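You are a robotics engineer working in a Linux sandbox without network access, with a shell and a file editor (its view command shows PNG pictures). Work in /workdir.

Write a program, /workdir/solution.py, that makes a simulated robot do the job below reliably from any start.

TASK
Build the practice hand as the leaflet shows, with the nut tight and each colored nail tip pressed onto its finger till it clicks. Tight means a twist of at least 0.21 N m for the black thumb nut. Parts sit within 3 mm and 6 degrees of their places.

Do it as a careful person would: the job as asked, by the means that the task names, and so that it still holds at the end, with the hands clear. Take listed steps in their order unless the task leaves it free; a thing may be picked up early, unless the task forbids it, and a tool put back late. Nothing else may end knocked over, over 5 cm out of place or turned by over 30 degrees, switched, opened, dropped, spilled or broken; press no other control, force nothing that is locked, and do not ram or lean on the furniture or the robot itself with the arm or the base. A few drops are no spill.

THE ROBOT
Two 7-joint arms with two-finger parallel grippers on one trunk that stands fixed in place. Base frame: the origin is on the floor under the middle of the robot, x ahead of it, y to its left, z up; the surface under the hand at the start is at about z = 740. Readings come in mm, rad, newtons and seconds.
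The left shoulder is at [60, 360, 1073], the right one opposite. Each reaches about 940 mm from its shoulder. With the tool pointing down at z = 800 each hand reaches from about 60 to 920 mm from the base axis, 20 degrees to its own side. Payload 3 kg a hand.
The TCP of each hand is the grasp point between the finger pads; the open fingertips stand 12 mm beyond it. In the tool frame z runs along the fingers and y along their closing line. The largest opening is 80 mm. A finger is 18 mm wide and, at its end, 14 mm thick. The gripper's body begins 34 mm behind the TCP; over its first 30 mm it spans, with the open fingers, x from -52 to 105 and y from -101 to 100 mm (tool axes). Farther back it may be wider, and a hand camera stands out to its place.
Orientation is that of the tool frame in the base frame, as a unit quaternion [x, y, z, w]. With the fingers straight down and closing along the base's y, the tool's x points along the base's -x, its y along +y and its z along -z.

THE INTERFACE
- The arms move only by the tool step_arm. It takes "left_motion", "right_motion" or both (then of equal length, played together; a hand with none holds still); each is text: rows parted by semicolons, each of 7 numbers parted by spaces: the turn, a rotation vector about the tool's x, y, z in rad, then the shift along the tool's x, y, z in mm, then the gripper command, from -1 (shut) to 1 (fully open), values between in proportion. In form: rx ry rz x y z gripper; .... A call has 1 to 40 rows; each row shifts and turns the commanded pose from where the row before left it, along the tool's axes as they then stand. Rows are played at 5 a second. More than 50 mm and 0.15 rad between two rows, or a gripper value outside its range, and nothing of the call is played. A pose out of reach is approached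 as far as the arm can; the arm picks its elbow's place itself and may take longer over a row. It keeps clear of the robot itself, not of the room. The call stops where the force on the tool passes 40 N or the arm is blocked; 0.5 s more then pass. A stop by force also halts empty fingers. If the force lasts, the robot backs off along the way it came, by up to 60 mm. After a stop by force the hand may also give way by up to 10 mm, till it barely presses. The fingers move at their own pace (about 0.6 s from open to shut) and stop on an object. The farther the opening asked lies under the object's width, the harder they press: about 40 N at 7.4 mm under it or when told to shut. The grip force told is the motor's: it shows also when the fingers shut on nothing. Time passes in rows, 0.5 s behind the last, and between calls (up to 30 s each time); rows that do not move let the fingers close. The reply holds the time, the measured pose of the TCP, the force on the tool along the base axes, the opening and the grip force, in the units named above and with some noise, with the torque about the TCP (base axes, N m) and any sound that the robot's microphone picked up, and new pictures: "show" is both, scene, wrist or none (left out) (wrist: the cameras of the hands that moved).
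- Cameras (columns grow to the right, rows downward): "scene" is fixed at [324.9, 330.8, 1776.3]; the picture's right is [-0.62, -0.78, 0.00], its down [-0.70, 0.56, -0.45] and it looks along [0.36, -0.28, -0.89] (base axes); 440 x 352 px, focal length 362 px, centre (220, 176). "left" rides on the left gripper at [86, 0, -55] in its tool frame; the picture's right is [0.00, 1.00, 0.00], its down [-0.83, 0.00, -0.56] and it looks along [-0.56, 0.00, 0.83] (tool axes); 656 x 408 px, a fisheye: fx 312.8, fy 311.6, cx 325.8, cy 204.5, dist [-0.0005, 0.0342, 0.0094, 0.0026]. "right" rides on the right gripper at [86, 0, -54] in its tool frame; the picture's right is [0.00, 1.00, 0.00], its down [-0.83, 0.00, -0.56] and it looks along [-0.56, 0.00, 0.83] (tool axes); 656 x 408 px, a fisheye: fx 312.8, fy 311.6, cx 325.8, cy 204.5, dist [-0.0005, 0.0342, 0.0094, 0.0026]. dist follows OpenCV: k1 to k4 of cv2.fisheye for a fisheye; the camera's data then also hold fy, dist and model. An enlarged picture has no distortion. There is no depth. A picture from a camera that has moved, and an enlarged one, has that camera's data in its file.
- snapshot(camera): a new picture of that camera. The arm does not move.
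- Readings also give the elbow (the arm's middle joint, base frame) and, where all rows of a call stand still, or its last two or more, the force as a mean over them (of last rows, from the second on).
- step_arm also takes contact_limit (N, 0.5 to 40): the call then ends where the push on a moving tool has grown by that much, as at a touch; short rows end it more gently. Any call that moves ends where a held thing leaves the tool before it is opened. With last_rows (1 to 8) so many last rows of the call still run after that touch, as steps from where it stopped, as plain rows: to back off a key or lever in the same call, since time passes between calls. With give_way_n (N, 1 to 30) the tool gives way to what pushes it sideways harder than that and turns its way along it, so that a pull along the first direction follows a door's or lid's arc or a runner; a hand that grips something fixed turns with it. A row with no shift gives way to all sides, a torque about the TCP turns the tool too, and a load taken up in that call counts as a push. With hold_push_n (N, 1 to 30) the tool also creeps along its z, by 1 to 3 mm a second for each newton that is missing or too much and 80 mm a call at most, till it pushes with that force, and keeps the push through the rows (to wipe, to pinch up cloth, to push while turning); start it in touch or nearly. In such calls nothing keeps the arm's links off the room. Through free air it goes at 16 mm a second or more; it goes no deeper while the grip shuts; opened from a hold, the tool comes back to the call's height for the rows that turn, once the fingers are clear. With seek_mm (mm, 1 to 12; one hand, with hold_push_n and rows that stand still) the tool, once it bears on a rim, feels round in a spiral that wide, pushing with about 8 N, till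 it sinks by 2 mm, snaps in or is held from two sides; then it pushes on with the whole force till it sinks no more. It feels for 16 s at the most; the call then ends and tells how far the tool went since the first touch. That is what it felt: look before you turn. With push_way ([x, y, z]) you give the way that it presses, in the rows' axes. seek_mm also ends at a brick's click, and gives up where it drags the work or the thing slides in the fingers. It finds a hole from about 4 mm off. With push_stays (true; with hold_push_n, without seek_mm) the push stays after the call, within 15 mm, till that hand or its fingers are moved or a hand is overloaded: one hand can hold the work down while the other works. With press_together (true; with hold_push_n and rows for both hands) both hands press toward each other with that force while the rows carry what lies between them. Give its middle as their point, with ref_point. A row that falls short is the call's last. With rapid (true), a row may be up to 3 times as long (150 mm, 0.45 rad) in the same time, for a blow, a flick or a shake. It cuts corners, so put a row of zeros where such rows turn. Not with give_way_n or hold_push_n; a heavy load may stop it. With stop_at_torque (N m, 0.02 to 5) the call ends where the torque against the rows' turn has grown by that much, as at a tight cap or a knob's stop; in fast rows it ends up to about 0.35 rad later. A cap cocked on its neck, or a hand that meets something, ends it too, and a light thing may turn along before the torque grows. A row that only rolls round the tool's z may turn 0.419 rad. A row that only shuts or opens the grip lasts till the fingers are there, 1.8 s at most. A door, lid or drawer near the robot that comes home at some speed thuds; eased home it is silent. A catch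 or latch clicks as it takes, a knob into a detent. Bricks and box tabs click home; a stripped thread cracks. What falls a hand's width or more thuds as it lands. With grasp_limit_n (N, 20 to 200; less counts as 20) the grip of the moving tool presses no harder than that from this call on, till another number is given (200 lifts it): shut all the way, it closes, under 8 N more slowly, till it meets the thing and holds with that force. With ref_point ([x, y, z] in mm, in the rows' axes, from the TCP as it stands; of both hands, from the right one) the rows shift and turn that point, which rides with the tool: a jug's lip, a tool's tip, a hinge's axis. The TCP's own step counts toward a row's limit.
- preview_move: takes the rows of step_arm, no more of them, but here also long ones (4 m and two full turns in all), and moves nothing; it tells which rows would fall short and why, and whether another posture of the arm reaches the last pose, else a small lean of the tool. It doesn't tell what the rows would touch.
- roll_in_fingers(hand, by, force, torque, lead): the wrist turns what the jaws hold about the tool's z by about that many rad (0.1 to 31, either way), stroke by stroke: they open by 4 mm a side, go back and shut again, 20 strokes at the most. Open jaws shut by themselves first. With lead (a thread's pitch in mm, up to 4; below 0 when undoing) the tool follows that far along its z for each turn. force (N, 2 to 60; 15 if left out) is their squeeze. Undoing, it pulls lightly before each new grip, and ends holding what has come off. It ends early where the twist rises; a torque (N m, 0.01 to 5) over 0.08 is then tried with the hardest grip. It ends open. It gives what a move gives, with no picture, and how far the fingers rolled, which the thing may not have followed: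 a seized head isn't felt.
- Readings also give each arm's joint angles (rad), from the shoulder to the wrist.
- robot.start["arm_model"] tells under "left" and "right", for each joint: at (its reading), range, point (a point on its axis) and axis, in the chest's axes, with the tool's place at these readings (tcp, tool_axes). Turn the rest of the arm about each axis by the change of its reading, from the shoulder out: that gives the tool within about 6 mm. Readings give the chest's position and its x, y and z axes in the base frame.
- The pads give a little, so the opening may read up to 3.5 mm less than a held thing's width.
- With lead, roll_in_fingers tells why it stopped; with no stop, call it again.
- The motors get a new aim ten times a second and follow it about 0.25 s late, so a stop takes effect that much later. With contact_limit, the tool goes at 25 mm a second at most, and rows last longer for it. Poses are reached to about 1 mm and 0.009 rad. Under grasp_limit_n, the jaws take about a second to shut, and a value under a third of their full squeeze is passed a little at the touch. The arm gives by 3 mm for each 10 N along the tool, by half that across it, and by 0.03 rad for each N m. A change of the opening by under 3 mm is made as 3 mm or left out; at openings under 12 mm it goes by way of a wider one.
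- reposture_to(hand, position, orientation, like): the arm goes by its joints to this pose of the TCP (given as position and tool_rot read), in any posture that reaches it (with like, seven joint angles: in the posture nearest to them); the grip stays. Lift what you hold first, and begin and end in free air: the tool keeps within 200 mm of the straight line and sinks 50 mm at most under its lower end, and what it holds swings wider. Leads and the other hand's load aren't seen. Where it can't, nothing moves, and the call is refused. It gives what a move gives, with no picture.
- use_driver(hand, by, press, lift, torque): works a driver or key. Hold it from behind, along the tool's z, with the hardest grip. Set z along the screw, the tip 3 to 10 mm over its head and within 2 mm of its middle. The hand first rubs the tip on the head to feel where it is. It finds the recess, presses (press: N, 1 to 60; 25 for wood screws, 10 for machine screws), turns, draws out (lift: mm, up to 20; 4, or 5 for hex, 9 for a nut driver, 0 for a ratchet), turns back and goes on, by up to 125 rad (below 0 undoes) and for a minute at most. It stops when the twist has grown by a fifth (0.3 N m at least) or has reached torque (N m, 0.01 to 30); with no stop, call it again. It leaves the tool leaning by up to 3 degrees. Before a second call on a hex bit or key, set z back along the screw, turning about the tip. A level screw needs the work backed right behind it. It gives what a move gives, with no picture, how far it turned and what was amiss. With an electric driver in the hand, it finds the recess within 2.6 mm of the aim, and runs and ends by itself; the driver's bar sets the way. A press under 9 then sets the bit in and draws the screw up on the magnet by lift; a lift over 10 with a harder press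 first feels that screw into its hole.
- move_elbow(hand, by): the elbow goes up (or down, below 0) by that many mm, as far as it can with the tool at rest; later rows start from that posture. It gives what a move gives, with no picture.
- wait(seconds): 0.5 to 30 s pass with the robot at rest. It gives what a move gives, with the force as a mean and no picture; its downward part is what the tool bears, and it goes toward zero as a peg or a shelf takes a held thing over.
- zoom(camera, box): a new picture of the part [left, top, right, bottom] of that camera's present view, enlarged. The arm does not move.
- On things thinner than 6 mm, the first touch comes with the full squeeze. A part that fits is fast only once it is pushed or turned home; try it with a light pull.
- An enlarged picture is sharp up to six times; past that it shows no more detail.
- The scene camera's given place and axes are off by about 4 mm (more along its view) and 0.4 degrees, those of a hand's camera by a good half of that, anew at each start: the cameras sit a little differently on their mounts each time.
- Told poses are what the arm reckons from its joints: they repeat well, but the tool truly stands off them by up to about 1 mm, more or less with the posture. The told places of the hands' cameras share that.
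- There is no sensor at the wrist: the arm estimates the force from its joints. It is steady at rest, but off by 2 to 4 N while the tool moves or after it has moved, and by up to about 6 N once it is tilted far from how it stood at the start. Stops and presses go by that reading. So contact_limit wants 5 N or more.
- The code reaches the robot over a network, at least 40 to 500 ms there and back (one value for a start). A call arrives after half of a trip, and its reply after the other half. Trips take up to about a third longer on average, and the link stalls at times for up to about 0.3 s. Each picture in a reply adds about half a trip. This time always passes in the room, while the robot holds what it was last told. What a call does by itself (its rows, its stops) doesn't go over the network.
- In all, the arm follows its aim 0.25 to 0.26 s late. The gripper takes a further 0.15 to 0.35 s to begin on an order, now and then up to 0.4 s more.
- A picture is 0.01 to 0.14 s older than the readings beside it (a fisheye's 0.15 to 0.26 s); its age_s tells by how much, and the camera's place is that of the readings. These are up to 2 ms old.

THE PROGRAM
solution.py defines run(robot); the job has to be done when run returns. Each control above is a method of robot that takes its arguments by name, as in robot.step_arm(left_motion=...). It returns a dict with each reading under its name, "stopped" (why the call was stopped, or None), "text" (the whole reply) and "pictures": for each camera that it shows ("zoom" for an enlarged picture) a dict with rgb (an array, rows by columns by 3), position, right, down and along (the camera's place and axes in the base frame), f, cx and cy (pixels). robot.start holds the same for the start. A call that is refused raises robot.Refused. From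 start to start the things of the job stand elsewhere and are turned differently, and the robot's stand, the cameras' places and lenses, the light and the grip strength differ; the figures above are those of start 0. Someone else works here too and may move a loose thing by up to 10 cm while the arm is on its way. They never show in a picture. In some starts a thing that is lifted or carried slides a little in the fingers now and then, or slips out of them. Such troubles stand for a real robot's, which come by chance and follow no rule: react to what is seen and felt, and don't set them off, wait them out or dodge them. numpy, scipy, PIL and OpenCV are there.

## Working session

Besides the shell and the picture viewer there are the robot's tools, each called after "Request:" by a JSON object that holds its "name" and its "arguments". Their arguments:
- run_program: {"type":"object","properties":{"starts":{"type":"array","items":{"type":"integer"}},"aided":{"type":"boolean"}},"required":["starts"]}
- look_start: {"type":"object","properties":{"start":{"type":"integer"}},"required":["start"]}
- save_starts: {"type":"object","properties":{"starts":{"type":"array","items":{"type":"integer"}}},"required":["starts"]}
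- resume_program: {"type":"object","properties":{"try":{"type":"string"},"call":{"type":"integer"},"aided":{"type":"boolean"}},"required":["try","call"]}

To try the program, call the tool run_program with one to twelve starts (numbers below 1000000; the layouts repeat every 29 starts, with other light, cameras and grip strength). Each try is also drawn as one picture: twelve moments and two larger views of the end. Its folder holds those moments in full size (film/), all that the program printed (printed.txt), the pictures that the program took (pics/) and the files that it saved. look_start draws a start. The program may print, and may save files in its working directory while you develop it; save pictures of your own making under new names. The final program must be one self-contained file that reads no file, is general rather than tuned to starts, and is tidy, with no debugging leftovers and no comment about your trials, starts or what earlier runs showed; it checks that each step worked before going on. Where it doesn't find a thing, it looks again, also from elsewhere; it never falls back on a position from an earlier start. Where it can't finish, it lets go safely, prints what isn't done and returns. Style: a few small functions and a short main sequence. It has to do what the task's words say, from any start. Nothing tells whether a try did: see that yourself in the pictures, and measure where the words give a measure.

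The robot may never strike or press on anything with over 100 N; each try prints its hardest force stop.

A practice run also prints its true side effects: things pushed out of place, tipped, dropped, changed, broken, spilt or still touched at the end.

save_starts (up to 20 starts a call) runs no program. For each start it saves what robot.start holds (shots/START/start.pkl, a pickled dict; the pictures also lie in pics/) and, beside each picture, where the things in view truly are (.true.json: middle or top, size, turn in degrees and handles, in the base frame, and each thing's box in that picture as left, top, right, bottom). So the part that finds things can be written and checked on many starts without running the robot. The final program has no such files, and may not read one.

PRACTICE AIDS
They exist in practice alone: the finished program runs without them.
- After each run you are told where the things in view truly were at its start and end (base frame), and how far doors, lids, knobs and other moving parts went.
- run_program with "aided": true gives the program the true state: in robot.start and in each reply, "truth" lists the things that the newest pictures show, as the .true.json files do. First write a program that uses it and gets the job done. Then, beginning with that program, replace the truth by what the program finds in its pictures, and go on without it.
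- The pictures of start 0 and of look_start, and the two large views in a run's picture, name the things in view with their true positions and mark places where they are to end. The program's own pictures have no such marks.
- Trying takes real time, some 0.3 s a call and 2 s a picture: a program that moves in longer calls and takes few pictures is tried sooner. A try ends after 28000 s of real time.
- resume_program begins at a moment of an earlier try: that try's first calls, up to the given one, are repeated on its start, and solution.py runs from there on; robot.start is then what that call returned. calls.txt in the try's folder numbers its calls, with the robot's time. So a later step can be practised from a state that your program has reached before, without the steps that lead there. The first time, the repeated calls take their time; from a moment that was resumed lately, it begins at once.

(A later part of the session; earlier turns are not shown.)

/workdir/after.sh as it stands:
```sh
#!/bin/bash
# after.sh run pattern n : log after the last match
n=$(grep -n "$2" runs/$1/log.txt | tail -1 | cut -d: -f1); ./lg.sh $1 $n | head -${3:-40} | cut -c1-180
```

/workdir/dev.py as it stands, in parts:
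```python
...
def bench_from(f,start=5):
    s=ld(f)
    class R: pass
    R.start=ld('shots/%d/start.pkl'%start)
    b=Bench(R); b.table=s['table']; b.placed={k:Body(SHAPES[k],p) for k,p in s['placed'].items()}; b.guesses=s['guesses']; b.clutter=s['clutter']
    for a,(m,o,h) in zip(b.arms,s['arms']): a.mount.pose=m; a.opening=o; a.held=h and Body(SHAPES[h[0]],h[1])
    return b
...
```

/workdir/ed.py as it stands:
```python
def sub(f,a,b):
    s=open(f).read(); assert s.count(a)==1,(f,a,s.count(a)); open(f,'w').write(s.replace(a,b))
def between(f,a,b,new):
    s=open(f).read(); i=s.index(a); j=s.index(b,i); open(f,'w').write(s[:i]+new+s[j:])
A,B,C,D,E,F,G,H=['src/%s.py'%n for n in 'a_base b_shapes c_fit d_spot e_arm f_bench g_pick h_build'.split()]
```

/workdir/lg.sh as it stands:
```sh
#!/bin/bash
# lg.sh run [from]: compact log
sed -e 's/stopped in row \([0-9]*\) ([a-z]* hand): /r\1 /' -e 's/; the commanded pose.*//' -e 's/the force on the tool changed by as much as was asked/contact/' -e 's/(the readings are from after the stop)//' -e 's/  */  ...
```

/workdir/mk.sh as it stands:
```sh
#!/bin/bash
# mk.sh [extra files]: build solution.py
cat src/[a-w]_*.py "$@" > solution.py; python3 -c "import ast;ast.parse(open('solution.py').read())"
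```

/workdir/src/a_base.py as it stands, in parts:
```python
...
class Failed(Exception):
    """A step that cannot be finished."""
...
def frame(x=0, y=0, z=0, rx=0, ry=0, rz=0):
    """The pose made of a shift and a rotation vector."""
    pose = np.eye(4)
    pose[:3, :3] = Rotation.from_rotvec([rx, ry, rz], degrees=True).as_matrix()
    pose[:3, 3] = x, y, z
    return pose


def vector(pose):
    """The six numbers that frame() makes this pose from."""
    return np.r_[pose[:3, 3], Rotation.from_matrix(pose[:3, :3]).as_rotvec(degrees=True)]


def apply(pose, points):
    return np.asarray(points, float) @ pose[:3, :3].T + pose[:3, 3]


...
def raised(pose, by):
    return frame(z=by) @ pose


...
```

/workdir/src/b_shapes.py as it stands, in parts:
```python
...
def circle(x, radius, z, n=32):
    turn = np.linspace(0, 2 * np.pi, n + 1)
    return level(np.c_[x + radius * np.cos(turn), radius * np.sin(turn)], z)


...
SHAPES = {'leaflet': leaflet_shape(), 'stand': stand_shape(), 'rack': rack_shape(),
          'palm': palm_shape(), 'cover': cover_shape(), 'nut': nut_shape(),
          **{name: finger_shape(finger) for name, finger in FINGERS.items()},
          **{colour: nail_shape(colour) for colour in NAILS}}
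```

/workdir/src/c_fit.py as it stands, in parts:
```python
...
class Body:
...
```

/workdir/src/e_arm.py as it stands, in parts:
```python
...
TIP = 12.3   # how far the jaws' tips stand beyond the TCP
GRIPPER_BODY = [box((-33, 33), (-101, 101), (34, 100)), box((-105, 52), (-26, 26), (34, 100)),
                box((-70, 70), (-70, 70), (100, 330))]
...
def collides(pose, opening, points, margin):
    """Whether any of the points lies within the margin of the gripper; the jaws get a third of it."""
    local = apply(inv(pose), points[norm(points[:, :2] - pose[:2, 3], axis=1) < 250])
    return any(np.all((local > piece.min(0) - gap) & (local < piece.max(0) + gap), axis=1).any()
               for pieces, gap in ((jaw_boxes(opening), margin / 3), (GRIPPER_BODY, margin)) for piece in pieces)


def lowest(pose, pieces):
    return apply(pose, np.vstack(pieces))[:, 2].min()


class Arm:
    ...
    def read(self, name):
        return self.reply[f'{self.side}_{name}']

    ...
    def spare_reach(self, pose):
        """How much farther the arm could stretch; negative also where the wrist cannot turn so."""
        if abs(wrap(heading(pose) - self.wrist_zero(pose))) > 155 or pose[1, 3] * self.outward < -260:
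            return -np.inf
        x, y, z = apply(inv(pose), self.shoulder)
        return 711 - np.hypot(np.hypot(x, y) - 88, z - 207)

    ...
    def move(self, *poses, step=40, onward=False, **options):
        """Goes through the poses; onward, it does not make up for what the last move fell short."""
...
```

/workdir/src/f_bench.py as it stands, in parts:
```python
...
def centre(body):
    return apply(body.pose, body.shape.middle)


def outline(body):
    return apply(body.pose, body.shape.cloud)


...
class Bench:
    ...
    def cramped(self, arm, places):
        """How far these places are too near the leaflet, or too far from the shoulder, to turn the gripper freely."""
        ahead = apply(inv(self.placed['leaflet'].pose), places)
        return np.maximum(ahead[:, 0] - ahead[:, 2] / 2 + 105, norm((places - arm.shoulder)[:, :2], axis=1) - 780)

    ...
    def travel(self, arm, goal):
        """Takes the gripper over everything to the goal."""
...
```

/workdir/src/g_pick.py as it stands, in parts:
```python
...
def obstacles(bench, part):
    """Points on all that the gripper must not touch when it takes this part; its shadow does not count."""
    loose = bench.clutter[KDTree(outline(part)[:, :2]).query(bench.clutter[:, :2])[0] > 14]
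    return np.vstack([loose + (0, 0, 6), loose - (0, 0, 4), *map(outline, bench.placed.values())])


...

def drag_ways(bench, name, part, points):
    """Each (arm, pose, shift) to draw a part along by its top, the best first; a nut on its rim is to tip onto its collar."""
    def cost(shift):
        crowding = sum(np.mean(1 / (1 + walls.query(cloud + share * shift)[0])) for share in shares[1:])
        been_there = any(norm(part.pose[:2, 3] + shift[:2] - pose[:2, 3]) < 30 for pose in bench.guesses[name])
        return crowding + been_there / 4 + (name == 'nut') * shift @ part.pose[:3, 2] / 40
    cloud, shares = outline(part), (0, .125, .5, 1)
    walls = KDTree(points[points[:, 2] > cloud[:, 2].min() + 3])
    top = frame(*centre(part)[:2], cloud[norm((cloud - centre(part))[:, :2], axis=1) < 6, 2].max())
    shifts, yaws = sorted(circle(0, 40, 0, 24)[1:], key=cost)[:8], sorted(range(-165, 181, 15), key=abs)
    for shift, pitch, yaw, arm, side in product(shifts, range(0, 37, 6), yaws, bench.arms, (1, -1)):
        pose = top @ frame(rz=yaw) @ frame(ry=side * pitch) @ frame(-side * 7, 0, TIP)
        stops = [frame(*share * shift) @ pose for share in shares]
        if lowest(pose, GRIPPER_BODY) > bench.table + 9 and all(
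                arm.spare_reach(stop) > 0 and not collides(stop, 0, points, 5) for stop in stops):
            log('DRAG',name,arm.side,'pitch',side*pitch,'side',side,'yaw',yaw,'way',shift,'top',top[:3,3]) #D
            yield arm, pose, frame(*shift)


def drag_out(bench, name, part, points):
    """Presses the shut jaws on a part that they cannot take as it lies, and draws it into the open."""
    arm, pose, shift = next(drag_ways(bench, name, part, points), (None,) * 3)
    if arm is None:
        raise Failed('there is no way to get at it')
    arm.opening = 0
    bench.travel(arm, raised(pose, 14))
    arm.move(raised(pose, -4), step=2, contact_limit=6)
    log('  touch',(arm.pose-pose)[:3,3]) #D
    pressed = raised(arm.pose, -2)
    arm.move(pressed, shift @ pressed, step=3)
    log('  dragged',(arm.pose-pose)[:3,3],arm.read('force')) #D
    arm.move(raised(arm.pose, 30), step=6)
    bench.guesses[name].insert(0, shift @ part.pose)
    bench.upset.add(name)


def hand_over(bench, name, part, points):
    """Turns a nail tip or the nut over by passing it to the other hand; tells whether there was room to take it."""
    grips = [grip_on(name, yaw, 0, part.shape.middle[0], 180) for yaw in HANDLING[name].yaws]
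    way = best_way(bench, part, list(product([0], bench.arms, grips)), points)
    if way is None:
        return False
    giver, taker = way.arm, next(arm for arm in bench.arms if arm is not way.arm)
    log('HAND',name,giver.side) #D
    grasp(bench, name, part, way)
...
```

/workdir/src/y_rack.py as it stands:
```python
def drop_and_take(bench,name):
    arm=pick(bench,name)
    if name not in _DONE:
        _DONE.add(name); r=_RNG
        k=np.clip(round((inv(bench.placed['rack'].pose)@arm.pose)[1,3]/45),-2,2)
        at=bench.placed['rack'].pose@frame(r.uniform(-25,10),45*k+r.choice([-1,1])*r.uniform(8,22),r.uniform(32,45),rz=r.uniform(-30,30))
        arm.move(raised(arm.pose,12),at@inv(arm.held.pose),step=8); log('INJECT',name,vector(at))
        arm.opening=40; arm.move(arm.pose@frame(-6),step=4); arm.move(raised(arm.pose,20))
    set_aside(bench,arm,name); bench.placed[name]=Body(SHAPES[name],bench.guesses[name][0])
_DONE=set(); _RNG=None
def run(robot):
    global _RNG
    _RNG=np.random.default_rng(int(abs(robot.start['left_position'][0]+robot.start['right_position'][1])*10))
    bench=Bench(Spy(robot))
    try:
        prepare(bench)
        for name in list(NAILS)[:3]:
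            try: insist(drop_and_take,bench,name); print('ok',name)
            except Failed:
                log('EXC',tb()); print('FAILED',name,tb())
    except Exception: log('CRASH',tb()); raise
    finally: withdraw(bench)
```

Request:
{"name": "run_program", "arguments": {"starts": [1,3,6,7,9,13], "aided": true}}

```text
start 1: the program ran to its end; ended at 315 s after 177 calls; force stops 1, the hardest at 40 N; side effects: none; picture: runs/032_start1/film.png
truly, at the start (base frame, mm): practice hand palm middle [551.0, 94.0, 749.0], turned 6.0 degrees; practice hand cover middle [666.0, 377.0, 746.0], turned -15.0 degrees; practice thumb middle [856.0, -60.0, 749.0], turned -10.0 degrees; practice index finger middle [593.0, -258.0, 749.0], turned -13.0 degrees; practice middle finger middle [860.0, -430.0, 749.0], turned 63.0 degrees; practice ring finger middle [847.0, -167.0, 749.0], turned 172.0 degrees; practice little finger middle [467.0, -301.0, 749.0], turned 138.0 degrees; black thumb nut middle [644.0, 122.0, 748.0], turned -122.0 degrees; teal nail tip middle [823.0, 156.0, 762.0], turned -101.0 degrees; red nail tip middle [849.0, 289.0, 762.0], turned -101.0 degrees; pink nail tip middle [832.0, 200.0, 762.0], turned -101.0 degrees; purple nail tip middle [815.0, 112.0, 762.0], turned -101.0 degrees; orange nail tip middle [840.0, 245.0, 762.0], turned -101.0 degrees; nail tip holder middle [833.0, 200.0, 751.0], turned -101.0 degrees
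truly, at the end (base frame, mm): practice hand palm middle [551.0, 94.0, 749.0], turned 6.0 degrees; practice hand cover middle [666.0, 377.0, 746.0], turned -15.0 degrees; practice thumb middle [700.0, -275.0, 749.0], turned -89.0 degrees; practice index finger middle [593.0, -258.0, 749.0], turned -13.0 degrees; practice middle finger middle [860.0, -430.0, 749.0], turned 63.0 degrees; practice ring finger middle [700.0, -362.0, 749.0], turned -180.0 degrees; practice little finger middle [467.0, -301.0, 749.0], turned 138.0 degrees; black thumb nut middle [644.0, 122.0, 748.0], turned -122.0 degrees; teal nail tip middle [822.0, 127.0, 750.0], turned 101.0 degrees; red nail tip middle [701.0, 275.0, 744.0], turned -89.0 degrees; pink nail tip middle [830.0, 198.0, 762.0], turned -101.0 degrees; purple nail tip middle [812.0, 109.0, 762.0], turned -95.0 degrees; orange nail tip middle [907.0, 241.0, 744.0], turned -141.0 degrees
red: it slipped out of the jaws; looking for it again
ok red
teal: it slipped out of the jaws; looking for it again
FAILED teal Failed('there is no way to get at it') @ run:1584 > insist:1455 > drop_and_take:1568 > pick:1303 > drag_out:1240
orange: it slipped out of the jaws; looking for it again
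FAILED orange Failed('there is no way to get at it') @ run:1584 > insist:1455 > drop_and_take:1568 > pick:1303 > drag_out:1240

start 3: the program ran to its end; ended at 732 s after 378 calls; force stops 1, the hardest at 40 N; side effects: none; picture: runs/032_start3/film.png
truly, at the start (base frame, mm): practice hand palm middle [434.0, 287.0, 749.0], turned -8.0 degrees; practice hand cover middle [417.0, 431.0, 746.0], turned 174.0 degrees; practice thumb middle [561.0, -388.0, 749.0], turned 10.0 degrees; practice index finger middle [714.0, -257.0, 749.0], turned 102.0 degrees; practice middle finger middle [469.0, -241.0, 749.0], turned 21.0 degrees; practice ring finger middle [681.0, -133.0, 749.0], turned -8.0 degrees; practice little finger middle [572.0, -232.0, 749.0], turned -7.0 degrees; black thumb nut middle [849.0, 386.0, 748.0], turned 91.0 degrees; teal nail tip middle [675.0, 337.0, 762.0], turned -84.0 degrees; red nail tip middle [662.0, 471.0, 762.0], turned -84.0 degrees; pink nail tip middle [671.0, 381.0, 762.0], turned -84.0 degrees; purple nail tip middle [680.0, 292.0, 762.0], turned -84.0 degrees; orange nail tip middle [666.0, 426.0, 762.0], turned -84.0 degrees; nail tip holder middle [673.0, 382.0, 751.0], turned -84.0 degrees
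truly, at the end (base frame, mm): practice hand palm middle [434.0, 287.0, 749.0], turned -8.0 degrees; practice hand cover middle [417.0, 431.0, 746.0], turned 174.0 degrees; practice thumb middle [561.0, -388.0, 749.0], turned 10.0 degrees; practice index finger middle [714.0, -257.0, 749.0], turned 102.0 degrees; practice middle finger middle [469.0, -241.0, 749.0], turned 21.0 degrees; practice ring finger middle [681.0, -133.0, 749.0], turned -8.0 degrees; practice little finger middle [572.0, -232.0, 749.0], turned -7.0 degrees; black thumb nut middle [849.0, 386.0, 748.0], turned 91.0 degrees; teal nail tip middle [442.0, 43.0, 744.0], turned -90.0 degrees; red nail tip middle [441.0, -15.0, 744.0], turned -90.0 degrees; pink nail tip middle [671.0, 382.0, 762.0], turned -85.0 degrees; purple nail tip middle [680.0, 292.0, 762.0], turned -84.0 degrees; orange nail tip middle [633.0, 434.0, 745.0], turned 143.0 degrees; nail tip holder middle [673.0, 382.0, 751.0], turned -84.0 degrees
red: it slipped out of the jaws; looking for it again
ok red
teal: it slipped out of the jaws; looking for it again
ok teal
orange: it slipped out of the jaws; looking for it again
FAILED orange Failed('there is no way to take it') @ run:1584 > insist:1455 > drop_and_take:1568 > pick:1304

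start 6: the program ran to its end; ended at 642 s after 361 calls; force stops 0; side effects: none; picture: runs/032_start6/film.png
truly, at the start (base frame, mm): practice hand palm middle [847.0, 301.0, 749.0], turned -90.0 degrees; practice hand cover middle [620.0, 372.0, 746.0], turned -56.0 degrees; practice thumb middle [798.0, 111.0, 749.0], turned 46.0 degrees; practice index finger middle [473.0, -44.0, 749.0], turned -62.0 degrees; practice middle finger middle [554.0, -340.0, 749.0], turned 143.0 degrees; practice ring finger middle [588.0, -206.0, 749.0], turned -124.0 degrees; practice little finger middle [786.0, -133.0, 749.0], turned 76.0 degrees; black thumb nut middle [749.0, 438.0, 748.0], turned 171.0 degrees; teal nail tip middle [736.0, 234.0, 762.0], turned -97.0 degrees; red nail tip middle [753.0, 368.0, 762.0], turned -97.0 degrees; pink nail tip middle [741.0, 278.0, 762.0], turned -97.0 degrees; purple nail tip middle [730.0, 189.0, 762.0], turned -97.0 degrees; orange nail tip middle [747.0, 323.0, 762.0], turned -97.0 degrees; nail tip holder middle [743.0, 278.0, 751.0], turned -97.0 degrees; leaflet middle [968.0, -84.0, 873.0], turned -84.0 degrees
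truly, at the end (base frame, mm): practice hand palm middle [879.0, 317.0, 749.0], turned -94.0 degrees; practice hand cover middle [620.0, 372.0, 746.0], turned -56.0 degrees; practice thumb middle [589.0, 211.0, 752.0], turned 178.0 degrees; practice index finger middle [473.0, -44.0, 749.0], turned -62.0 degrees; practice middle finger middle [554.0, -340.0, 749.0], turned 143.0 degrees; practice ring finger middle [588.0, -206.0, 749.0], turned -124.0 degrees; practice little finger middle [786.0, -133.0, 749.0], turned 76.0 degrees; black thumb nut middle [749.0, 438.0, 748.0], turned 171.0 degrees; teal nail tip middle [440.0, 13.0, 744.0], turned 90.0 degrees; red nail tip middle [739.0, 361.0, 750.0], turned -101.0 degrees; pink nail tip middle [750.0, 286.0, 762.0], turned -99.0 degrees; purple nail tip middle [736.0, 197.0, 762.0], turned -99.0 degrees; orange nail tip middle [673.0, 303.0, 744.0], turned -90.0 degrees
thumb: it has been moved; looking for it again
thumb: it slipped out of the jaws; looking for it again
red: it slipped out of the jaws; looking for it again
FAILED red Failed('there is no way to take it') @ run:1584 > insist:1455 > drop_and_take:1568 > pick:1304
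teal: it slipped out of the jaws; looking for it again
ok teal
orange: it slipped out of the jaws; looking for it again
ok orange

start 7: the program ran to its end; ended at 497 s after 228 calls; force stops 0; side effects: none; picture: runs/032_start7/film.png
truly, at the start (base frame, mm): practice hand palm middle [672.0, 87.0, 749.0], turned -90.0 degrees; practice hand cover middle [763.0, 449.0, 746.0], turned -69.0 degrees; practice thumb middle [817.0, -254.0, 749.0], turned -173.0 degrees; practice index finger middle [486.0, -426.0, 749.0], turned -150.0 degrees; practice middle finger middle [604.0, -272.0, 749.0], turned -11.0 degrees; practice ring finger middle [710.0, -454.0, 749.0], turned 169.0 degrees; practice little finger middle [747.0, -352.0, 749.0], turned -56.0 degrees; black thumb nut middle [447.0, 303.0, 748.0], turned 151.0 degrees; teal nail tip middle [806.0, 108.0, 762.0], turned -74.0 degrees; red nail tip middle [768.0, 238.0, 762.0], turned -74.0 degrees; pink nail tip middle [793.0, 151.0, 762.0], turned -74.0 degrees; purple nail tip middle [818.0, 65.0, 762.0], turned -74.0 degrees; orange nail tip middle [780.0, 194.0, 762.0], turned -74.0 degrees; nail tip holder middle [795.0, 152.0, 751.0], turned -74.0 degrees
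truly, at the end (base frame, mm): practice hand palm middle [672.0, 87.0, 749.0], turned -90.0 degrees; practice hand cover middle [763.0, 449.0, 746.0], turned -69.0 degrees; practice thumb middle [817.0, -254.0, 749.0], turned -173.0 degrees; practice index finger middle [486.0, -426.0, 749.0], turned -150.0 degrees; practice middle finger middle [604.0, -272.0, 749.0], turned -11.0 degrees; practice ring finger middle [710.0, -454.0, 749.0], turned 169.0 degrees; practice little finger middle [747.0, -352.0, 749.0], turned -56.0 degrees; black thumb nut middle [447.0, 303.0, 748.0], turned 151.0 degrees; teal nail tip middle [468.0, 43.0, 744.0], turned 89.0 degrees; red nail tip middle [470.0, -15.0, 744.0], turned -91.0 degrees; pink nail tip middle [793.0, 152.0, 762.0], turned -74.0 degrees; purple nail tip middle [819.0, 66.0, 762.0], turned -74.0 degrees; orange nail tip middle [702.0, 217.0, 744.0], turned -61.0 degrees
red: it slipped out of the jaws; looking for it again
ok red
teal: it slipped out of the jaws; looking for it again
ok teal
orange: it slipped out of the jaws; looking for it again
ok orange

start 9: the program ran to its end; ended at 1248 s after 613 calls; force stops 0; side effects: none; picture: runs/032_start9/film.png
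truly, at the start (base frame, mm): practice hand palm middle [500.0, 156.0, 749.0], turned 34.0 degrees; practice hand cover middle [464.0, 300.0, 746.0], turned -21.0 degrees; practice thumb middle [467.0, -228.0, 749.0], turned 14.0 degrees; practice index finger middle [640.0, -466.0, 749.0], turned -96.0 degrees; practice middle finger middle [750.0, -168.0, 749.0], turned 14.0 degrees; practice ring finger middle [722.0, -285.0, 749.0], turned 42.0 degrees; practice little finger middle [510.0, -394.0, 749.0], turned -111.0 degrees; black thumb nut middle [626.0, 89.0, 748.0], turned 68.0 degrees; teal nail tip middle [750.0, 152.0, 762.0], turned -99.0 degrees; red nail tip middle [771.0, 286.0, 762.0], turned -99.0 degrees; pink nail tip middle [757.0, 197.0, 762.0], turned -99.0 degrees; purple nail tip middle [744.0, 108.0, 762.0], turned -99.0 degrees; orange nail tip middle [764.0, 241.0, 762.0], turned -99.0 degrees; nail tip holder middle [759.0, 196.0, 751.0], turned -99.0 degrees; leaflet middle [905.0, -161.0, 873.0], turned -90.0 degrees
truly, at the end (base frame, mm): practice hand palm middle [500.0, 156.0, 749.0], turned 34.0 degrees; practice hand cover middle [464.0, 300.0, 746.0], turned -21.0 degrees; practice thumb middle [467.0, -228.0, 749.0], turned 14.0 degrees; practice index finger middle [640.0, -466.0, 749.0], turned -96.0 degrees; practice middle finger middle [613.0, -303.0, 749.0], turned 0.0 degrees; practice ring finger middle [722.0, -285.0, 749.0], turned 42.0 degrees; practice little finger middle [510.0, -394.0, 749.0], turned -111.0 degrees; black thumb nut middle [626.0, 89.0, 748.0], turned 68.0 degrees; teal nail tip middle [734.0, 171.0, 750.0], turned -101.0 degrees; red nail tip middle [701.0, 276.0, 744.0], turned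 -120.0 degrees; pink nail tip middle [758.0, 196.0, 762.0], turned -99.0 degrees; purple nail tip middle [745.0, 108.0, 762.0], turned -101.0 degrees; orange nail tip middle [735.0, 224.0, 748.0], turned -96.0 degrees
red: it slipped out of the jaws; looking for it again
red: the jaws did not get it; looking for it again
red: the jaws did not get it; looking for it again
ok red
teal: it slipped out of the jaws; looking for it again
FAILED teal Failed('there is no way to take it') @ run:1584 > insist:1455 > drop_and_take:1568 > pick:1304
orange: it slipped out of the jaws; looking for it again
FAILED orange Failed('there is no way to take it') @ run:1584 > insist:1455 > drop_and_take:1568 > pick:1304

start 13: the program ran to its end; ended at 826 s after 343 calls; force stops 0; side effects: none; picture: runs/032_start13/film.png
truly, at the start (base frame, mm): practice hand palm middle [584.0, 270.0, 749.0], turned -177.0 degrees; practice hand cover middle [714.0, 517.0, 746.0], turned -12.0 degrees; practice thumb middle [623.0, -233.0, 749.0], turned -6.0 degrees; practice index finger middle [725.0, -136.0, 749.0], turned -157.0 degrees; practice middle finger middle [742.0, -237.0, 749.0], turned -89.0 degrees; practice ring finger middle [640.0, -127.0, 749.0], turned -156.0 degrees; practice little finger middle [722.0, -331.0, 749.0], turned 164.0 degrees; black thumb nut middle [495.0, 319.0, 748.0], turned -57.0 degrees; teal nail tip middle [839.0, 272.0, 762.0], turned -104.0 degrees; red nail tip middle [873.0, 403.0, 762.0], turned -104.0 degrees; pink nail tip middle [850.0, 315.0, 762.0], turned -104.0 degrees; purple nail tip middle [828.0, 228.0, 762.0], turned -104.0 degrees; orange nail tip middle [862.0, 359.0, 762.0], turned -104.0 degrees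; leaflet middle [922.0, -41.0, 873.0], turned -93.0 degrees
truly, at the end (base frame, mm): practice hand palm middle [584.0, 270.0, 749.0], turned -177.0 degrees; practice hand cover middle [714.0, 517.0, 746.0], turned -12.0 degrees; practice thumb middle [623.0, -233.0, 749.0], turned -6.0 degrees; practice index finger middle [725.0, -136.0, 749.0], turned -157.0 degrees; practice middle finger middle [742.0, -237.0, 749.0], turned -89.0 degrees; practice ring finger middle [640.0, -127.0, 749.0], turned -156.0 degrees; practice little finger middle [722.0, -331.0, 749.0], turned 164.0 degrees; black thumb nut middle [495.0, 319.0, 748.0], turned -57.0 degrees; teal nail tip middle [880.0, 272.0, 744.0], turned -70.0 degrees; red nail tip middle [469.0, -14.0, 744.0], turned 89.0 degrees; pink nail tip middle [850.0, 316.0, 762.0], turned -105.0 degrees; purple nail tip middle [828.0, 229.0, 762.0], turned -105.0 degrees; orange nail tip middle [831.0, 384.0, 747.0], turned -74.0 degrees
red: it slipped out of the jaws; looking for it again
ok red
teal: it slipped out of the jaws; looking for it again
FAILED teal Failed('there is no way to get at it') @ run:1584 > insist:1455 > drop_and_take:1568 > pick:1303 > drag_out:1240
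orange: it slipped out of the jaws; looking for it again
FAILED orange Failed('there is no way to take it') @ run:1584 > insist:1455 > drop_and_take:1568 > pick:1304
```

```bash
cd /workdir; f(){ ./after.sh 032_start$1 "===== drop_and_take $2" 900 | sed '2,${/=====/q}' | grep "EXAMINE\|LOST\|INJECT\|DRAG\|HAND\|TRANS\|TRUTH\|touch\|dragged\|RACK\|40 N" | cut -c1-150| head -${3:-20}; echo; }; f 1 teal; f 1 orange; f 3 orange 26; f 6 red 26
```

```text
[118] RACK -1 -45.015492677438544 [837.03 198.99 739.85 -0. 0. -10.57]
[123] TRUTH teal mine-true [-0.71 0.63 0.22] yaw 0.3 tilt 0 true [823.0, 156.0, 762.0] -101.0 [758.0, 765.0]
[127] INJECT teal [831.61 144.21 782.85 -0. 0. -9.27]
[128] LOST teal it slipped out of the jaws
[135] EXAMINE teal [820.16 126.78 753.5 179.58 12.23 -0. ] sup 0.98 0.96 []
[135] TRUTH teal mine-true [-1.25 -0.09 -0.33] yaw 140.2 tilt 180 true [815.0, 126.0, 750.0] 98.0 [746.0, 753.0]
[135] DRAG teal left pitch -18 side -1 yaw 60 way [-38.64 10.35 0. ] top [813.75 125.9 753.5 ]
[137] touch [0.82 1.13 3.44]
[138] dragged [-39.08 10.23 1.64] [-0.6, 1.1, 1.0]
[146] EXAMINE teal [818.73 123.65 753.5 179.63 11.55 -0. ] sup 0.99 0.99 []
[146] TRUTH teal mine-true [-0.69 -0.18 -0.33] yaw 120.5 tilt 180 true [813.0, 123.0, 750.0] 97.0 [746.0, 753.0]
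[146] DRAG teal left pitch 0 side 1 yaw -90 way [-40. 0. 0.] top [812.31 122.81 753.5 ]
[148] touch [-0.21 -1.01 -0. ]
[149] left {} t 271.6 [777.9, 128.4, 764.8] F [0.0, -0.8, -0.8] w 3.1 STOP r15 the force on the tool passed its limit at 40 N 
[149] dragged [-34.41 -1.41 -1. ] [0.0, -0.8, -0.8]
[157] EXAMINE teal [827.81 128.66 753.5 179.16 17.41 -0. ] sup 0.99 1.00 []
[157] TRUTH teal mine-true [-0.55 0.41 -0.33] yaw 113.5 tilt 180 true [822.0, 127.0, 750.0] 101.0 [746.0, 753.0]

[160] RACK 1 42.78135616057597 [835.52 197.02 740.06 -0. 0. -11.3 ]
[165] TRUTH orange mine-true [-1.21 0.63 0.63] yaw -0.4 tilt 0 true [839.0, 242.0, 762.0] -101.0 [758.0, 765.0]
[168] INJECT orange [833.79 254.4 784.87 -0. 0. -35.13]
[169] LOST orange it slipped out of the jaws
[176] EXAMINE orange [909.45 236.04 740.46 0. 0. -51.56] sup 0.99 1.00 []
[176] TRUTH orange mine-true [-1.58 0.11 0.28] yaw -0.6 tilt 0 true [907.0, 241.0, 744.0] -141.0 [740.0, 747.0]

[188] RACK 1 45.17437203432178 [676.77 382.68 740.23 -0. -0. 5.57]
[193] TRUTH orange mine-true [-1.61 0.33 0.56] yaw -0.2 tilt 0 true [667.0, 426.0, 762.0] -84.0 [758.0, 765.0]
[196] INJECT orange [665.82 446.3 781.99 -0. -0. -8.89]
[197] LOST orange it slipped out of the jaws
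[204] EXAMINE orange [661.63 438.47 754.98 144.74 7.71 3.29] sup 0.99 0.99 []
[204] TRUTH orange mine-true [-1.53 -0.43 0.78] yaw -177.8 tilt 144 true [657.0, 436.0, 751.0] 96.0 [743.0, 759.0]
[204] DRAG orange left pitch 0 side 1 yaw -45 way [-38.64 10.35 0. ] top [655.47 435.57 759.45]
[206] touch [ 0.58 -0.02 -1.85]
[207] dragged [-37.92 11.18 -3.15] [-0.1, -1.4, 0.2]
[215] EXAMINE orange [663.14 438.98 754.36 165.06 14.06 1.74] sup 0.97 0.99 []
[215] TRUTH orange mine-true [-1.08 -0.05 0.65] yaw 179.5 tilt 164 true [658.0, 437.0, 750.0] 100.0 [745.0, 756.0]
[215] DRAG orange left pitch 6 side 1 yaw -75 way [-38.64 10.35 0. ] top [656.92 436.94 755.72]
[217] touch [ 0.15 -0.42 -0.88]
[218] dragged [-38.05 9.68 -2.68] [0.4, -1.1, 0.1]
[226] EXAMINE orange [663.44 438.59 754.02 173.93 14.36 0.61] sup 0.95 0.96 []
[226] TRUTH orange mine-true [-0.89 0.16 0.22] yaw 179.4 tilt 174 true [658.0, 437.0, 750.0] 99.0 [745.0, 754.0]
[226] DRAG orange left pitch 12 side 1 yaw -60 way [-40. 0. 0.] top [657.11 437.15 754.55]
[228] touch [ 0.34 0.03 -0.84]
[229] dragged [-39.36 0.43 -3.04] [-1.0, -0.1, 0.9]
[237] EXAMINE orange [651.23 438.55 753.88 168.47 63.38 0. ] sup 0.94 0.99 []
[237] TRUTH orange mine-true [-0.64 0.28 0.06] yaw 144.5 tilt 180 true [647.0, 434.0, 750.0] 131.0 [746.0, 753.0]
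[237] DRAG orange left pitch 0 side 1 yaw 0 way [-38.64 10.35 0. ] top [646.36 434.27 753.88]
[239] touch [ 0.34 0.03 -0.48]
[240] dragged [-38.76 10.63 -2.48] [-0.4, -2.7, -1.0]
[254] EXAMINE orange [636.18 438.93 750.86 154.89 74.53 34.19] sup 0.95 1.00 []
[254] TRUTH orange mine-true [-0.01 0.32 -0.66] yaw -71.0 tilt 153 true [634.0, 434.0, 746.0] 137.0 [736.0, 756.0]

[40] RACK 2 90.19535603534291 [746.95 277.45 739.84 -0. 0. -6.83]
[45] TRUTH red mine-true [-1.48 -0.53 -0.15] yaw -0.1 tilt 0 true [753.0, 368.0, 762.0] -97.0 [758.0, 765.0]
[48] INJECT red [761.73 350.82 783.88 -0. 0. -13.04]
[49] LOST red it slipped out of the jaws
[56] EXAMINE red [759.14 350.8 745.84 -0. 0. -14.07] sup 0.97 0.97 []
[56] TRUTH red mine-true [-1.14 0.38 -0.34] yaw -0.1 tilt 0 true [754.0, 352.0, 750.0] -104.0 [746.0, 753.0]
[56] DRAG red left pitch 30 side 1 yaw 90 way [-40. 0. 0.] top [752.86 352.39 753.4 ]
[58] touch [ 1.24 -0.08 0.64]
[59] dragged [-39.36 0.72 0.04] [0.8, 2.4, 8.7]
[67] EXAMINE red [736.54 351.46 745.84 -0. 0. -12.66] sup 1.00 1.00 []
[67] TRUTH red mine-true [-1.78 -0.12 -0.34] yaw 0.3 tilt 0 true [732.0, 353.0, 750.0] -103.0 [746.0, 753.0]
[67] DRAG red left pitch 0 side 1 yaw 0 way [-40. 0. 0.] top [730.23 352.89 753.4 ]
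[69] touch [-0.13 0.11 -0.4 ]
[70] dragged [-40.43 -0.29 -2.6 ] [0.4, -0.2, 1.0]
[78] EXAMINE red [736.08 351.44 745.84 -0. 0. -12.84] sup 0.99 1.00 []
[78] TRUTH red mine-true [-1.23 0.88 -0.34] yaw 0.2 tilt 0 true [731.0, 352.0, 750.0] -103.0 [746.0, 753.0]
[78] DRAG red left pitch 0 side 1 yaw 0 way [-38.64 10.35 0. ] top [729.77 352.89 753.4 ]
[80] touch [-0.47 -0.29 -0.6 ]
[81] dragged [-39.57 9.71 -2.5 ] [0.6, -0.1, 2.3]
[89] EXAMINE red [734.81 351.16 745.84 0. -0. -14.26] sup 0.99 1.00 []
[89] TRUTH red mine-true [-2.47 -0.24 -0.34] yaw -0.3 tilt 0 true [731.0, 353.0, 750.0] -104.0 [746.0, 753.0]
[89] DRAG red left pitch 0 side 1 yaw 0 way [-38.64 -10.35 0. ] top [728.54 352.77 753.4 ]
[91] touch [ 0.16 -0.37 -0.4 ]
[92] dragged [-38.64 -9.87 -2.3 ] [0.1, 0.8, 0.4]
[100] EXAMINE red [735.04 351.23 745.84 -0. 0. -13.96] sup 1.00 1.00 []
[100] TRUTH red mine-true [-1.24 -0.21 -0.34] yaw 1.0 tilt 0 true [730.0, 353.0, 750.0] -105.0 [746.0, 753.0]
```

```bash
cd /workdir; f(){ ./after.sh 032_start$1 "===== drop_and_take $2" 900 | sed '2,${/=====/q}' | grep "EXAMINE\|LOST\|INJECT\|DRAG\|HAND\|TRANS\|TRUTH\|touch\|dragged\|RACK\|40 N" | cut -c1-150| head -${3:-20}; echo; }; f 9 teal 22; f 9 orange 22; f 13 teal 14; f 13 orange 22
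```

```text
[327] RACK -1 -44.868615078896426 [762.82 194.45 739.86 0. 0. -7.2 ]
[332] TRUTH teal mine-true [-1.12 -0.94 0.27] yaw -0.3 tilt 0 true [751.0, 152.0, 762.0] -98.0 [758.0, 765.0]
[335] INJECT teal [744.55 166.78 775.37 0. 0. -28. ]
[336] LOST teal it slipped out of the jaws
[343] EXAMINE teal [742.59 166.75 745.86 -0. -0. -7.66] sup 1.00 1.00 []
[343] TRUTH teal mine-true [ 0.18 -0.38 -0.31] yaw 0.3 tilt 0 true [736.0, 168.0, 750.0] -98.0 [746.0, 753.0]
[343] DRAG teal left pitch 0 side 1 yaw 0 way [-38.64 10.35 0. ] top [736.18 167.63 753.43]
[345] touch [-0.18 0.27 -0.13]
[346] dragged [-39.08 9.87 -2.33] [0.6, 0.0, 0.5]
[354] EXAMINE teal [740.69 165.93 746.08 -1.38 -0.06 -9.59] sup 0.97 0.99 []
[354] TRUTH teal mine-true [ 0.31 -0.9 -0.12] yaw 0.4 tilt 0 true [734.0, 168.0, 750.0] -100.0 [746.0, 753.0]
[354] DRAG teal left pitch 0 side 1 yaw 0 way [-34.64 20. 0. ] top [734.32 167.11 753.63]
[356] touch [ 0.18 0.29 -0.23]
[357] dragged [-34.32 20.39 -2.93] [2.5, -2.0, 2.1]
[365] EXAMINE teal [740.27 166.94 745.86 -0. -0. -9.71] sup 0.91 1.00 []
[365] TRUTH teal mine-true [-0.11 -0.97 -0.31] yaw 0.3 tilt 0 true [734.0, 169.0, 750.0] -100.0 [746.0, 753.0]
[365] DRAG teal left pitch 0 side 1 yaw 0 way [-34.64 20. 0. ] top [733.89 168.04 753.43]
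[367] touch [-0.09 0.46 -0.03]
[368] dragged [-35.09 19.66 -1.93] [1.6, -1.7, 1.6]
[376] EXAMINE teal [740.51 167.42 745.86 -0. -0. -9.22] sup 0.93 1.00 []
[376] TRUTH teal mine-true [ 0.11 -0.54 -0.31] yaw -0.2 tilt 0 true [734.0, 169.0, 750.0] -99.0 [746.0, 753.0]
[376] DRAG teal left pitch 0 side 1 yaw 0 way [-38.64 10.35 0. ] top [734.12 168.47 753.43]

[471] RACK 1 45.50176566442377 [765.09 194.68 740.06 0. -0. -8.11]
[476] TRUTH orange mine-true [-0.61 -1.03 0.52] yaw -0.4 tilt 0 true [765.0, 241.0, 762.0] -98.0 [758.0, 765.0]
[479] INJECT orange [766.85 226.14 773.51 0. -0. -6.24]
[480] LOST orange it slipped out of the jaws
[487] EXAMINE orange [765.3 227.21 746.06 -0. -0. -6.59] sup 1.00 1.00 []
[487] TRUTH orange mine-true [-0.13 -1.05 -0.11] yaw 0.4 tilt 0 true [759.0, 229.0, 750.0] -97.0 [746.0, 753.0]
[487] DRAG orange left pitch 0 side 1 yaw 60 way [-38.64 -10.35 0. ] top [758.87 227.96 753.63]
[489] touch [-0.27 -0.1 -0.33]
[490] dragged [-38.07 -11. -1.93] [0.9, -1.7, 1.7]
[498] EXAMINE orange [753.49 221.55 746.06 -0. -0. -5.97] sup 1.00 0.99 []
[498] TRUTH orange mine-true [ 0.05 -0.77 -0.11] yaw 0.0 tilt 0 true [747.0, 223.0, 750.0] -96.0 [746.0, 753.0]
[498] DRAG orange left pitch 0 side 1 yaw 0 way [-40. 0. 0.] top [747.05 222.24 753.63]
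[500] touch [-0.55 -0.04 0.07]
[501] dragged [-40.75 -0.44 -1.83] [2.9, -1.0, 1.0]
[509] EXAMINE orange [750.56 221.5 746.06 -0. 0. -4.54] sup 0.97 1.00 []
[509] TRUTH orange mine-true [ 0.11 -0.99 -0.11] yaw 0.5 tilt 0 true [744.0, 223.0, 750.0] -95.0 [746.0, 753.0]
[509] DRAG orange left pitch 0 side 1 yaw 0 way [-40. 0. 0.] top [744.11 222.02 753.63]
[511] touch [ 0.39 -0.42 -0.33]
[512] dragged [-41.11 -0.12 -5.93] [3.0, -2.6, 0.6]
[520] EXAMINE orange [749.72 221.76 746.06 -0. 0. -5.57] sup 0.96 1.00 []
[520] TRUTH orange mine-true [ 0.27 -0.62 -0.11] yaw 0.4 tilt 0 true [743.0, 223.0, 750.0] -96.0 [746.0, 753.0]
[520] DRAG orange left pitch 0 side 1 yaw 0 way [-40. 0. 0.] top [743.28 222.39 753.63]

[83] RACK -1 -45.31964007225895 [855.54 312.85 739.65 -0. 0. -14.41]
[88] TRUTH teal mine-true [-1.31 -0.51 0.02] yaw -0.4 tilt 0 true [839.0, 272.0, 762.0] -104.0 [758.0, 765.0]
[91] INJECT teal [842.6 254.56 784.58 0. 0. 1.83]
[92] LOST teal it slipped out of the jaws
[99] EXAMINE teal [843.7 247.45 745.65 -0. -0. 10.63] sup 0.97 0.92 []
[99] TRUTH teal mine-true [ 0.34 -0.74 -0.53] yaw -0.4 tilt 0 true [837.0, 247.0, 750.0] -79.0 [746.0, 753.0]
[99] DRAG teal left pitch 30 side 1 yaw 165 way [40. -0. 0.] top [837.34 246.27 753.21]
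[101] touch [-0.05 -0.29 0.83]
[102] dragged [39.35 -0.39 -1.47] [-1.2, -1.7, -1.1]
[110] EXAMINE teal [849.81 247.1 745.65 -0.02 0. 10.7 ] sup 0.92 1.00 []
[110] TRUTH teal mine-true [-0.55 -1.1 -0.52] yaw -0.3 tilt 0 true [844.0, 247.0, 750.0] -79.0 [746.0, 753.0]
[110] DRAG teal left pitch -24 side -1 yaw -30 way [40. -0. 0.] top [843.44 245.91 753.22]
[112] touch [-0.15 -0.21 0.8 ]
[113] dragged [39.25 -1.21 -1.2 ] [-2.3, -1.5, -0.7]

[201] RACK 1 46.207856771079946 [855.03 314.23 739.81 0. 0. -14.7 ]
[206] TRUTH orange mine-true [-1.87 -0.71 -0.29] yaw 0.4 tilt 0 true [862.0, 360.0, 762.0] -105.0 [758.0, 765.0]
[209] INJECT orange [856.32 372.85 772.61 0. 0. -3.43]
[210] LOST orange it slipped out of the jaws
[217] EXAMINE orange [848.06 378.63 745.81 0. 0. 10.49] sup 1.00 0.97 []
[217] TRUTH orange mine-true [-1.3 -1.55 -0.37] yaw -0.5 tilt 0 true [843.0, 379.0, 750.0] -79.0 [746.0, 753.0]
[217] DRAG orange left pitch 0 side 1 yaw 0 way [-38.64 10.35 0. ] top [841.69 377.46 753.37]
[219] touch [ 0.51 0.64 -0.27]
[220] dragged [-38.99 10.44 -1.77] [1.2, -0.6, -0.3]
[228] EXAMINE orange [849.65 380.68 743.61 -0.77 -10.44 14.23] sup 0.93 0.96 []
[228] TRUTH orange mine-true [ 0.79 -0.95 -2.78] yaw 5.3 tilt 26 true [842.0, 380.0, 749.0] -81.0 [739.0, 759.0]
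[228] DRAG orange left pitch 0 side 1 yaw 0 way [-38.64 10.35 0. ] top [842.79 379.06 751.13]
[230] touch [ 1.01 -0.66 2.67]
[231] dragged [-38.19 9.14 0.37] [-1.0, -1.5, -1.3]
[239] EXAMINE orange [849.7 380.7 743.39 -1.34 -9.87 14.22] sup 0.95 0.96 []
[239] TRUTH orange mine-true [ 1.86 -0.89 -2.92] yaw 5.3 tilt 25 true [841.0, 380.0, 749.0] -81.0 [739.0, 759.0]
[239] DRAG orange left pitch 0 side 1 yaw 0 way [-38.64 10.35 0. ] top [842.85 379.12 750.93]
[241] touch [ 0.35 -0.32 3.07]
[242] dragged [-38.75 9.88 0.67] [1.3, -2.1, -0.6]
[250] EXAMINE orange [848.25 380.22 743.48 -0.35 -10.03 14.15] sup 0.94 0.90 []
[250] TRUTH orange mine-true [ 0.41 -1.41 -2.86] yaw 5.2 tilt 23 true [841.0, 380.0, 749.0] -81.0 [739.0, 758.0]
[250] DRAG orange left pitch 0 side 1 yaw 0 way [-38.64 10.35 0. ] top [841.41 378.6 751.02]
```

```bash
cd /workdir; cat > e5.py <<'E'
from ed import *
between(G,'def drag_ways','def hand_over','''def open_shifts(bench, name, part, points):
    """Shifts that take a part toward room and within reach, the best first; a nut on its rim is to tip onto its collar."""
    def cost(shift):
        crowding = sum(np.mean(1 / (1 + walls.query(cloud + share * shift)[0])) for share in (.125, .5, 1))
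        stretch = min(bench.cramped(arm, (centre(part) + shift)[None])[0] for arm in bench.arms)
        been_there = any(norm(part.pose[:2, 3] + shift[:2] - pose[:2, 3]) < 30 for pose in bench.guesses[name])
        return crowding + max(stretch, 0) / 400 + been_there / 4 + (name == 'nut') * shift @ part.pose[:3, 2] / 40
    cloud = outline(part)
    walls = KDTree(points[points[:, 2] > cloud[:, 2].min() + 3])
    return sorted(circle(0, 40, 0, 24)[1:], key=cost)[:12]


def strokes(name, part, shift):
    """(pose, shift, press) for the shut jaws: low behind the part to push it, or else with an edge on its top to drag it."""
    cloud, ahead = outline(part), frame(*centre(part)[:2], rz=np.degrees(np.arctan2(shift[1], shift[0])))
    back, _, low = apply(inv(ahead), cloud).min(0)
    heights = () if name == 'nut' else np.arange(low + 2, cloud[:, 2].max() - 2, 3)
    for height, aside, yaw in product(heights, (0, -5, 5), range(0, 360, 90)):
        yield ahead @ frame(back - (17 if yaw % 180 else 11.5), aside, height + TIP, rz=yaw), 1.4 * shift, 0
    top = frame(*centre(part)[:2], cloud[norm((cloud - centre(part))[:, :2], axis=1) < 6, 2].max())
    for pitch, yaw, side in product(range(0, 37, 6), sorted(range(-165, 181, 15), key=abs), (1, -1)):
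        yield top @ frame(rz=yaw) @ frame(ry=side * pitch) @ frame(-side * 7, 0, TIP), shift, 2


def free_strokes(bench, name, part, points):
    """Each (arm, pose, shift, press) of a stroke on which the gripper touches nothing but the part."""
    for way in open_shifts(bench, name, part, points):
        for (pose, shift, press), arm in product(strokes(name, part, way), bench.arms):
            stops = [frame(*share * shift) @ pose for share in (0, .125, .3, .5, .75, 1)]
            if lowest(pose, GRIPPER_BODY) > bench.table + 9 and all(
                    arm.spare_reach(stop) > 0 and not collides(stop, 0, points, 5) for stop in stops):
                log('DRAG',name,arm.side,'press',press,'pose',vector(pose),'way',shift) #D
                yield arm, pose, frame(*shift), press


def draw_out(bench, name, part, points):
    """Pushes or drags a part into the open that the jaws cannot take as it lies."""
    arm, pose, shift, press = next(free_strokes(bench, name, part, points), (None,) * 4)
    if arm is None:
        raise Failed('there is no way to get at it')
    arm.opening = 0
    bench.travel(arm, raised(pose, 14))
    arm.move(raised(pose, -2 * press), step=2, contact_limit=6)
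    log('  touch',(arm.pose-pose)[:3,3]) #D
    if arm.pose[2, 3] < pose[2, 3] + 2 * (1 + press):
        start = raised(arm.pose, -press)
        arm.move(start, shift @ start, step=3)
    log('  dragged',(arm.pose-pose)[:3,3],arm.read('force')) #D
    arm.move(raised(arm.pose, 30), step=6)
    bench.guesses[name].insert(0, shift @ part.pose)
    bench.upset.add(name)


''')
sub(G,'drag_out(bench, name, part, points)\n    raise','draw_out(bench, name, part, points)\n    raise')
E
python3 e5.py; ./mk.sh src/x_hooks.py src/y_rack.py
cat > t26.py <<'E'
from dev import *
def log(*a): print(*a)
for s,name,p in [(1,'teal',[820.16,126.78,753.5,179.58,12.23,0]),(1,'orange',[909.45,236.04,740.46,0,0,-51.56]),(6,'red',[759.14,350.8,745.84,0,0,-14.07]),(9,'teal',[742.59,166.75,745.86,0,0,-7.66]),(9,'orange',[765.3,227.21,746.06,0,0,-6.59]),(13,'teal',[843.7,247.45,745.65,0,0,10.63]),(13,'orange',[849.65,380.68,743.61,-0.77,-10.44,14.23]),(3,'orange',[636.18,438.93,750.86,154.89,74.53,34.19])]:
    b=bench_from('runs/032_start%d/state_cal.pkl'%s,s); part=Body(SHAPES[name],frame(*p)); b.guesses[name]=[part.pose]; t=time.time()
    r=next(free_strokes(b,name,part,obstacles(b,part)),None); print(s,name,r is not None,'%.1f'%(time.time()-t))
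E
python3 t26.py
```

```text
1 teal True 1.0
1 orange True 0.1
6 red True 2.2
9 teal True 0.1
9 orange True 0.5
13 teal True 2.9
13 orange True 0.1
3 orange True 0.1
```

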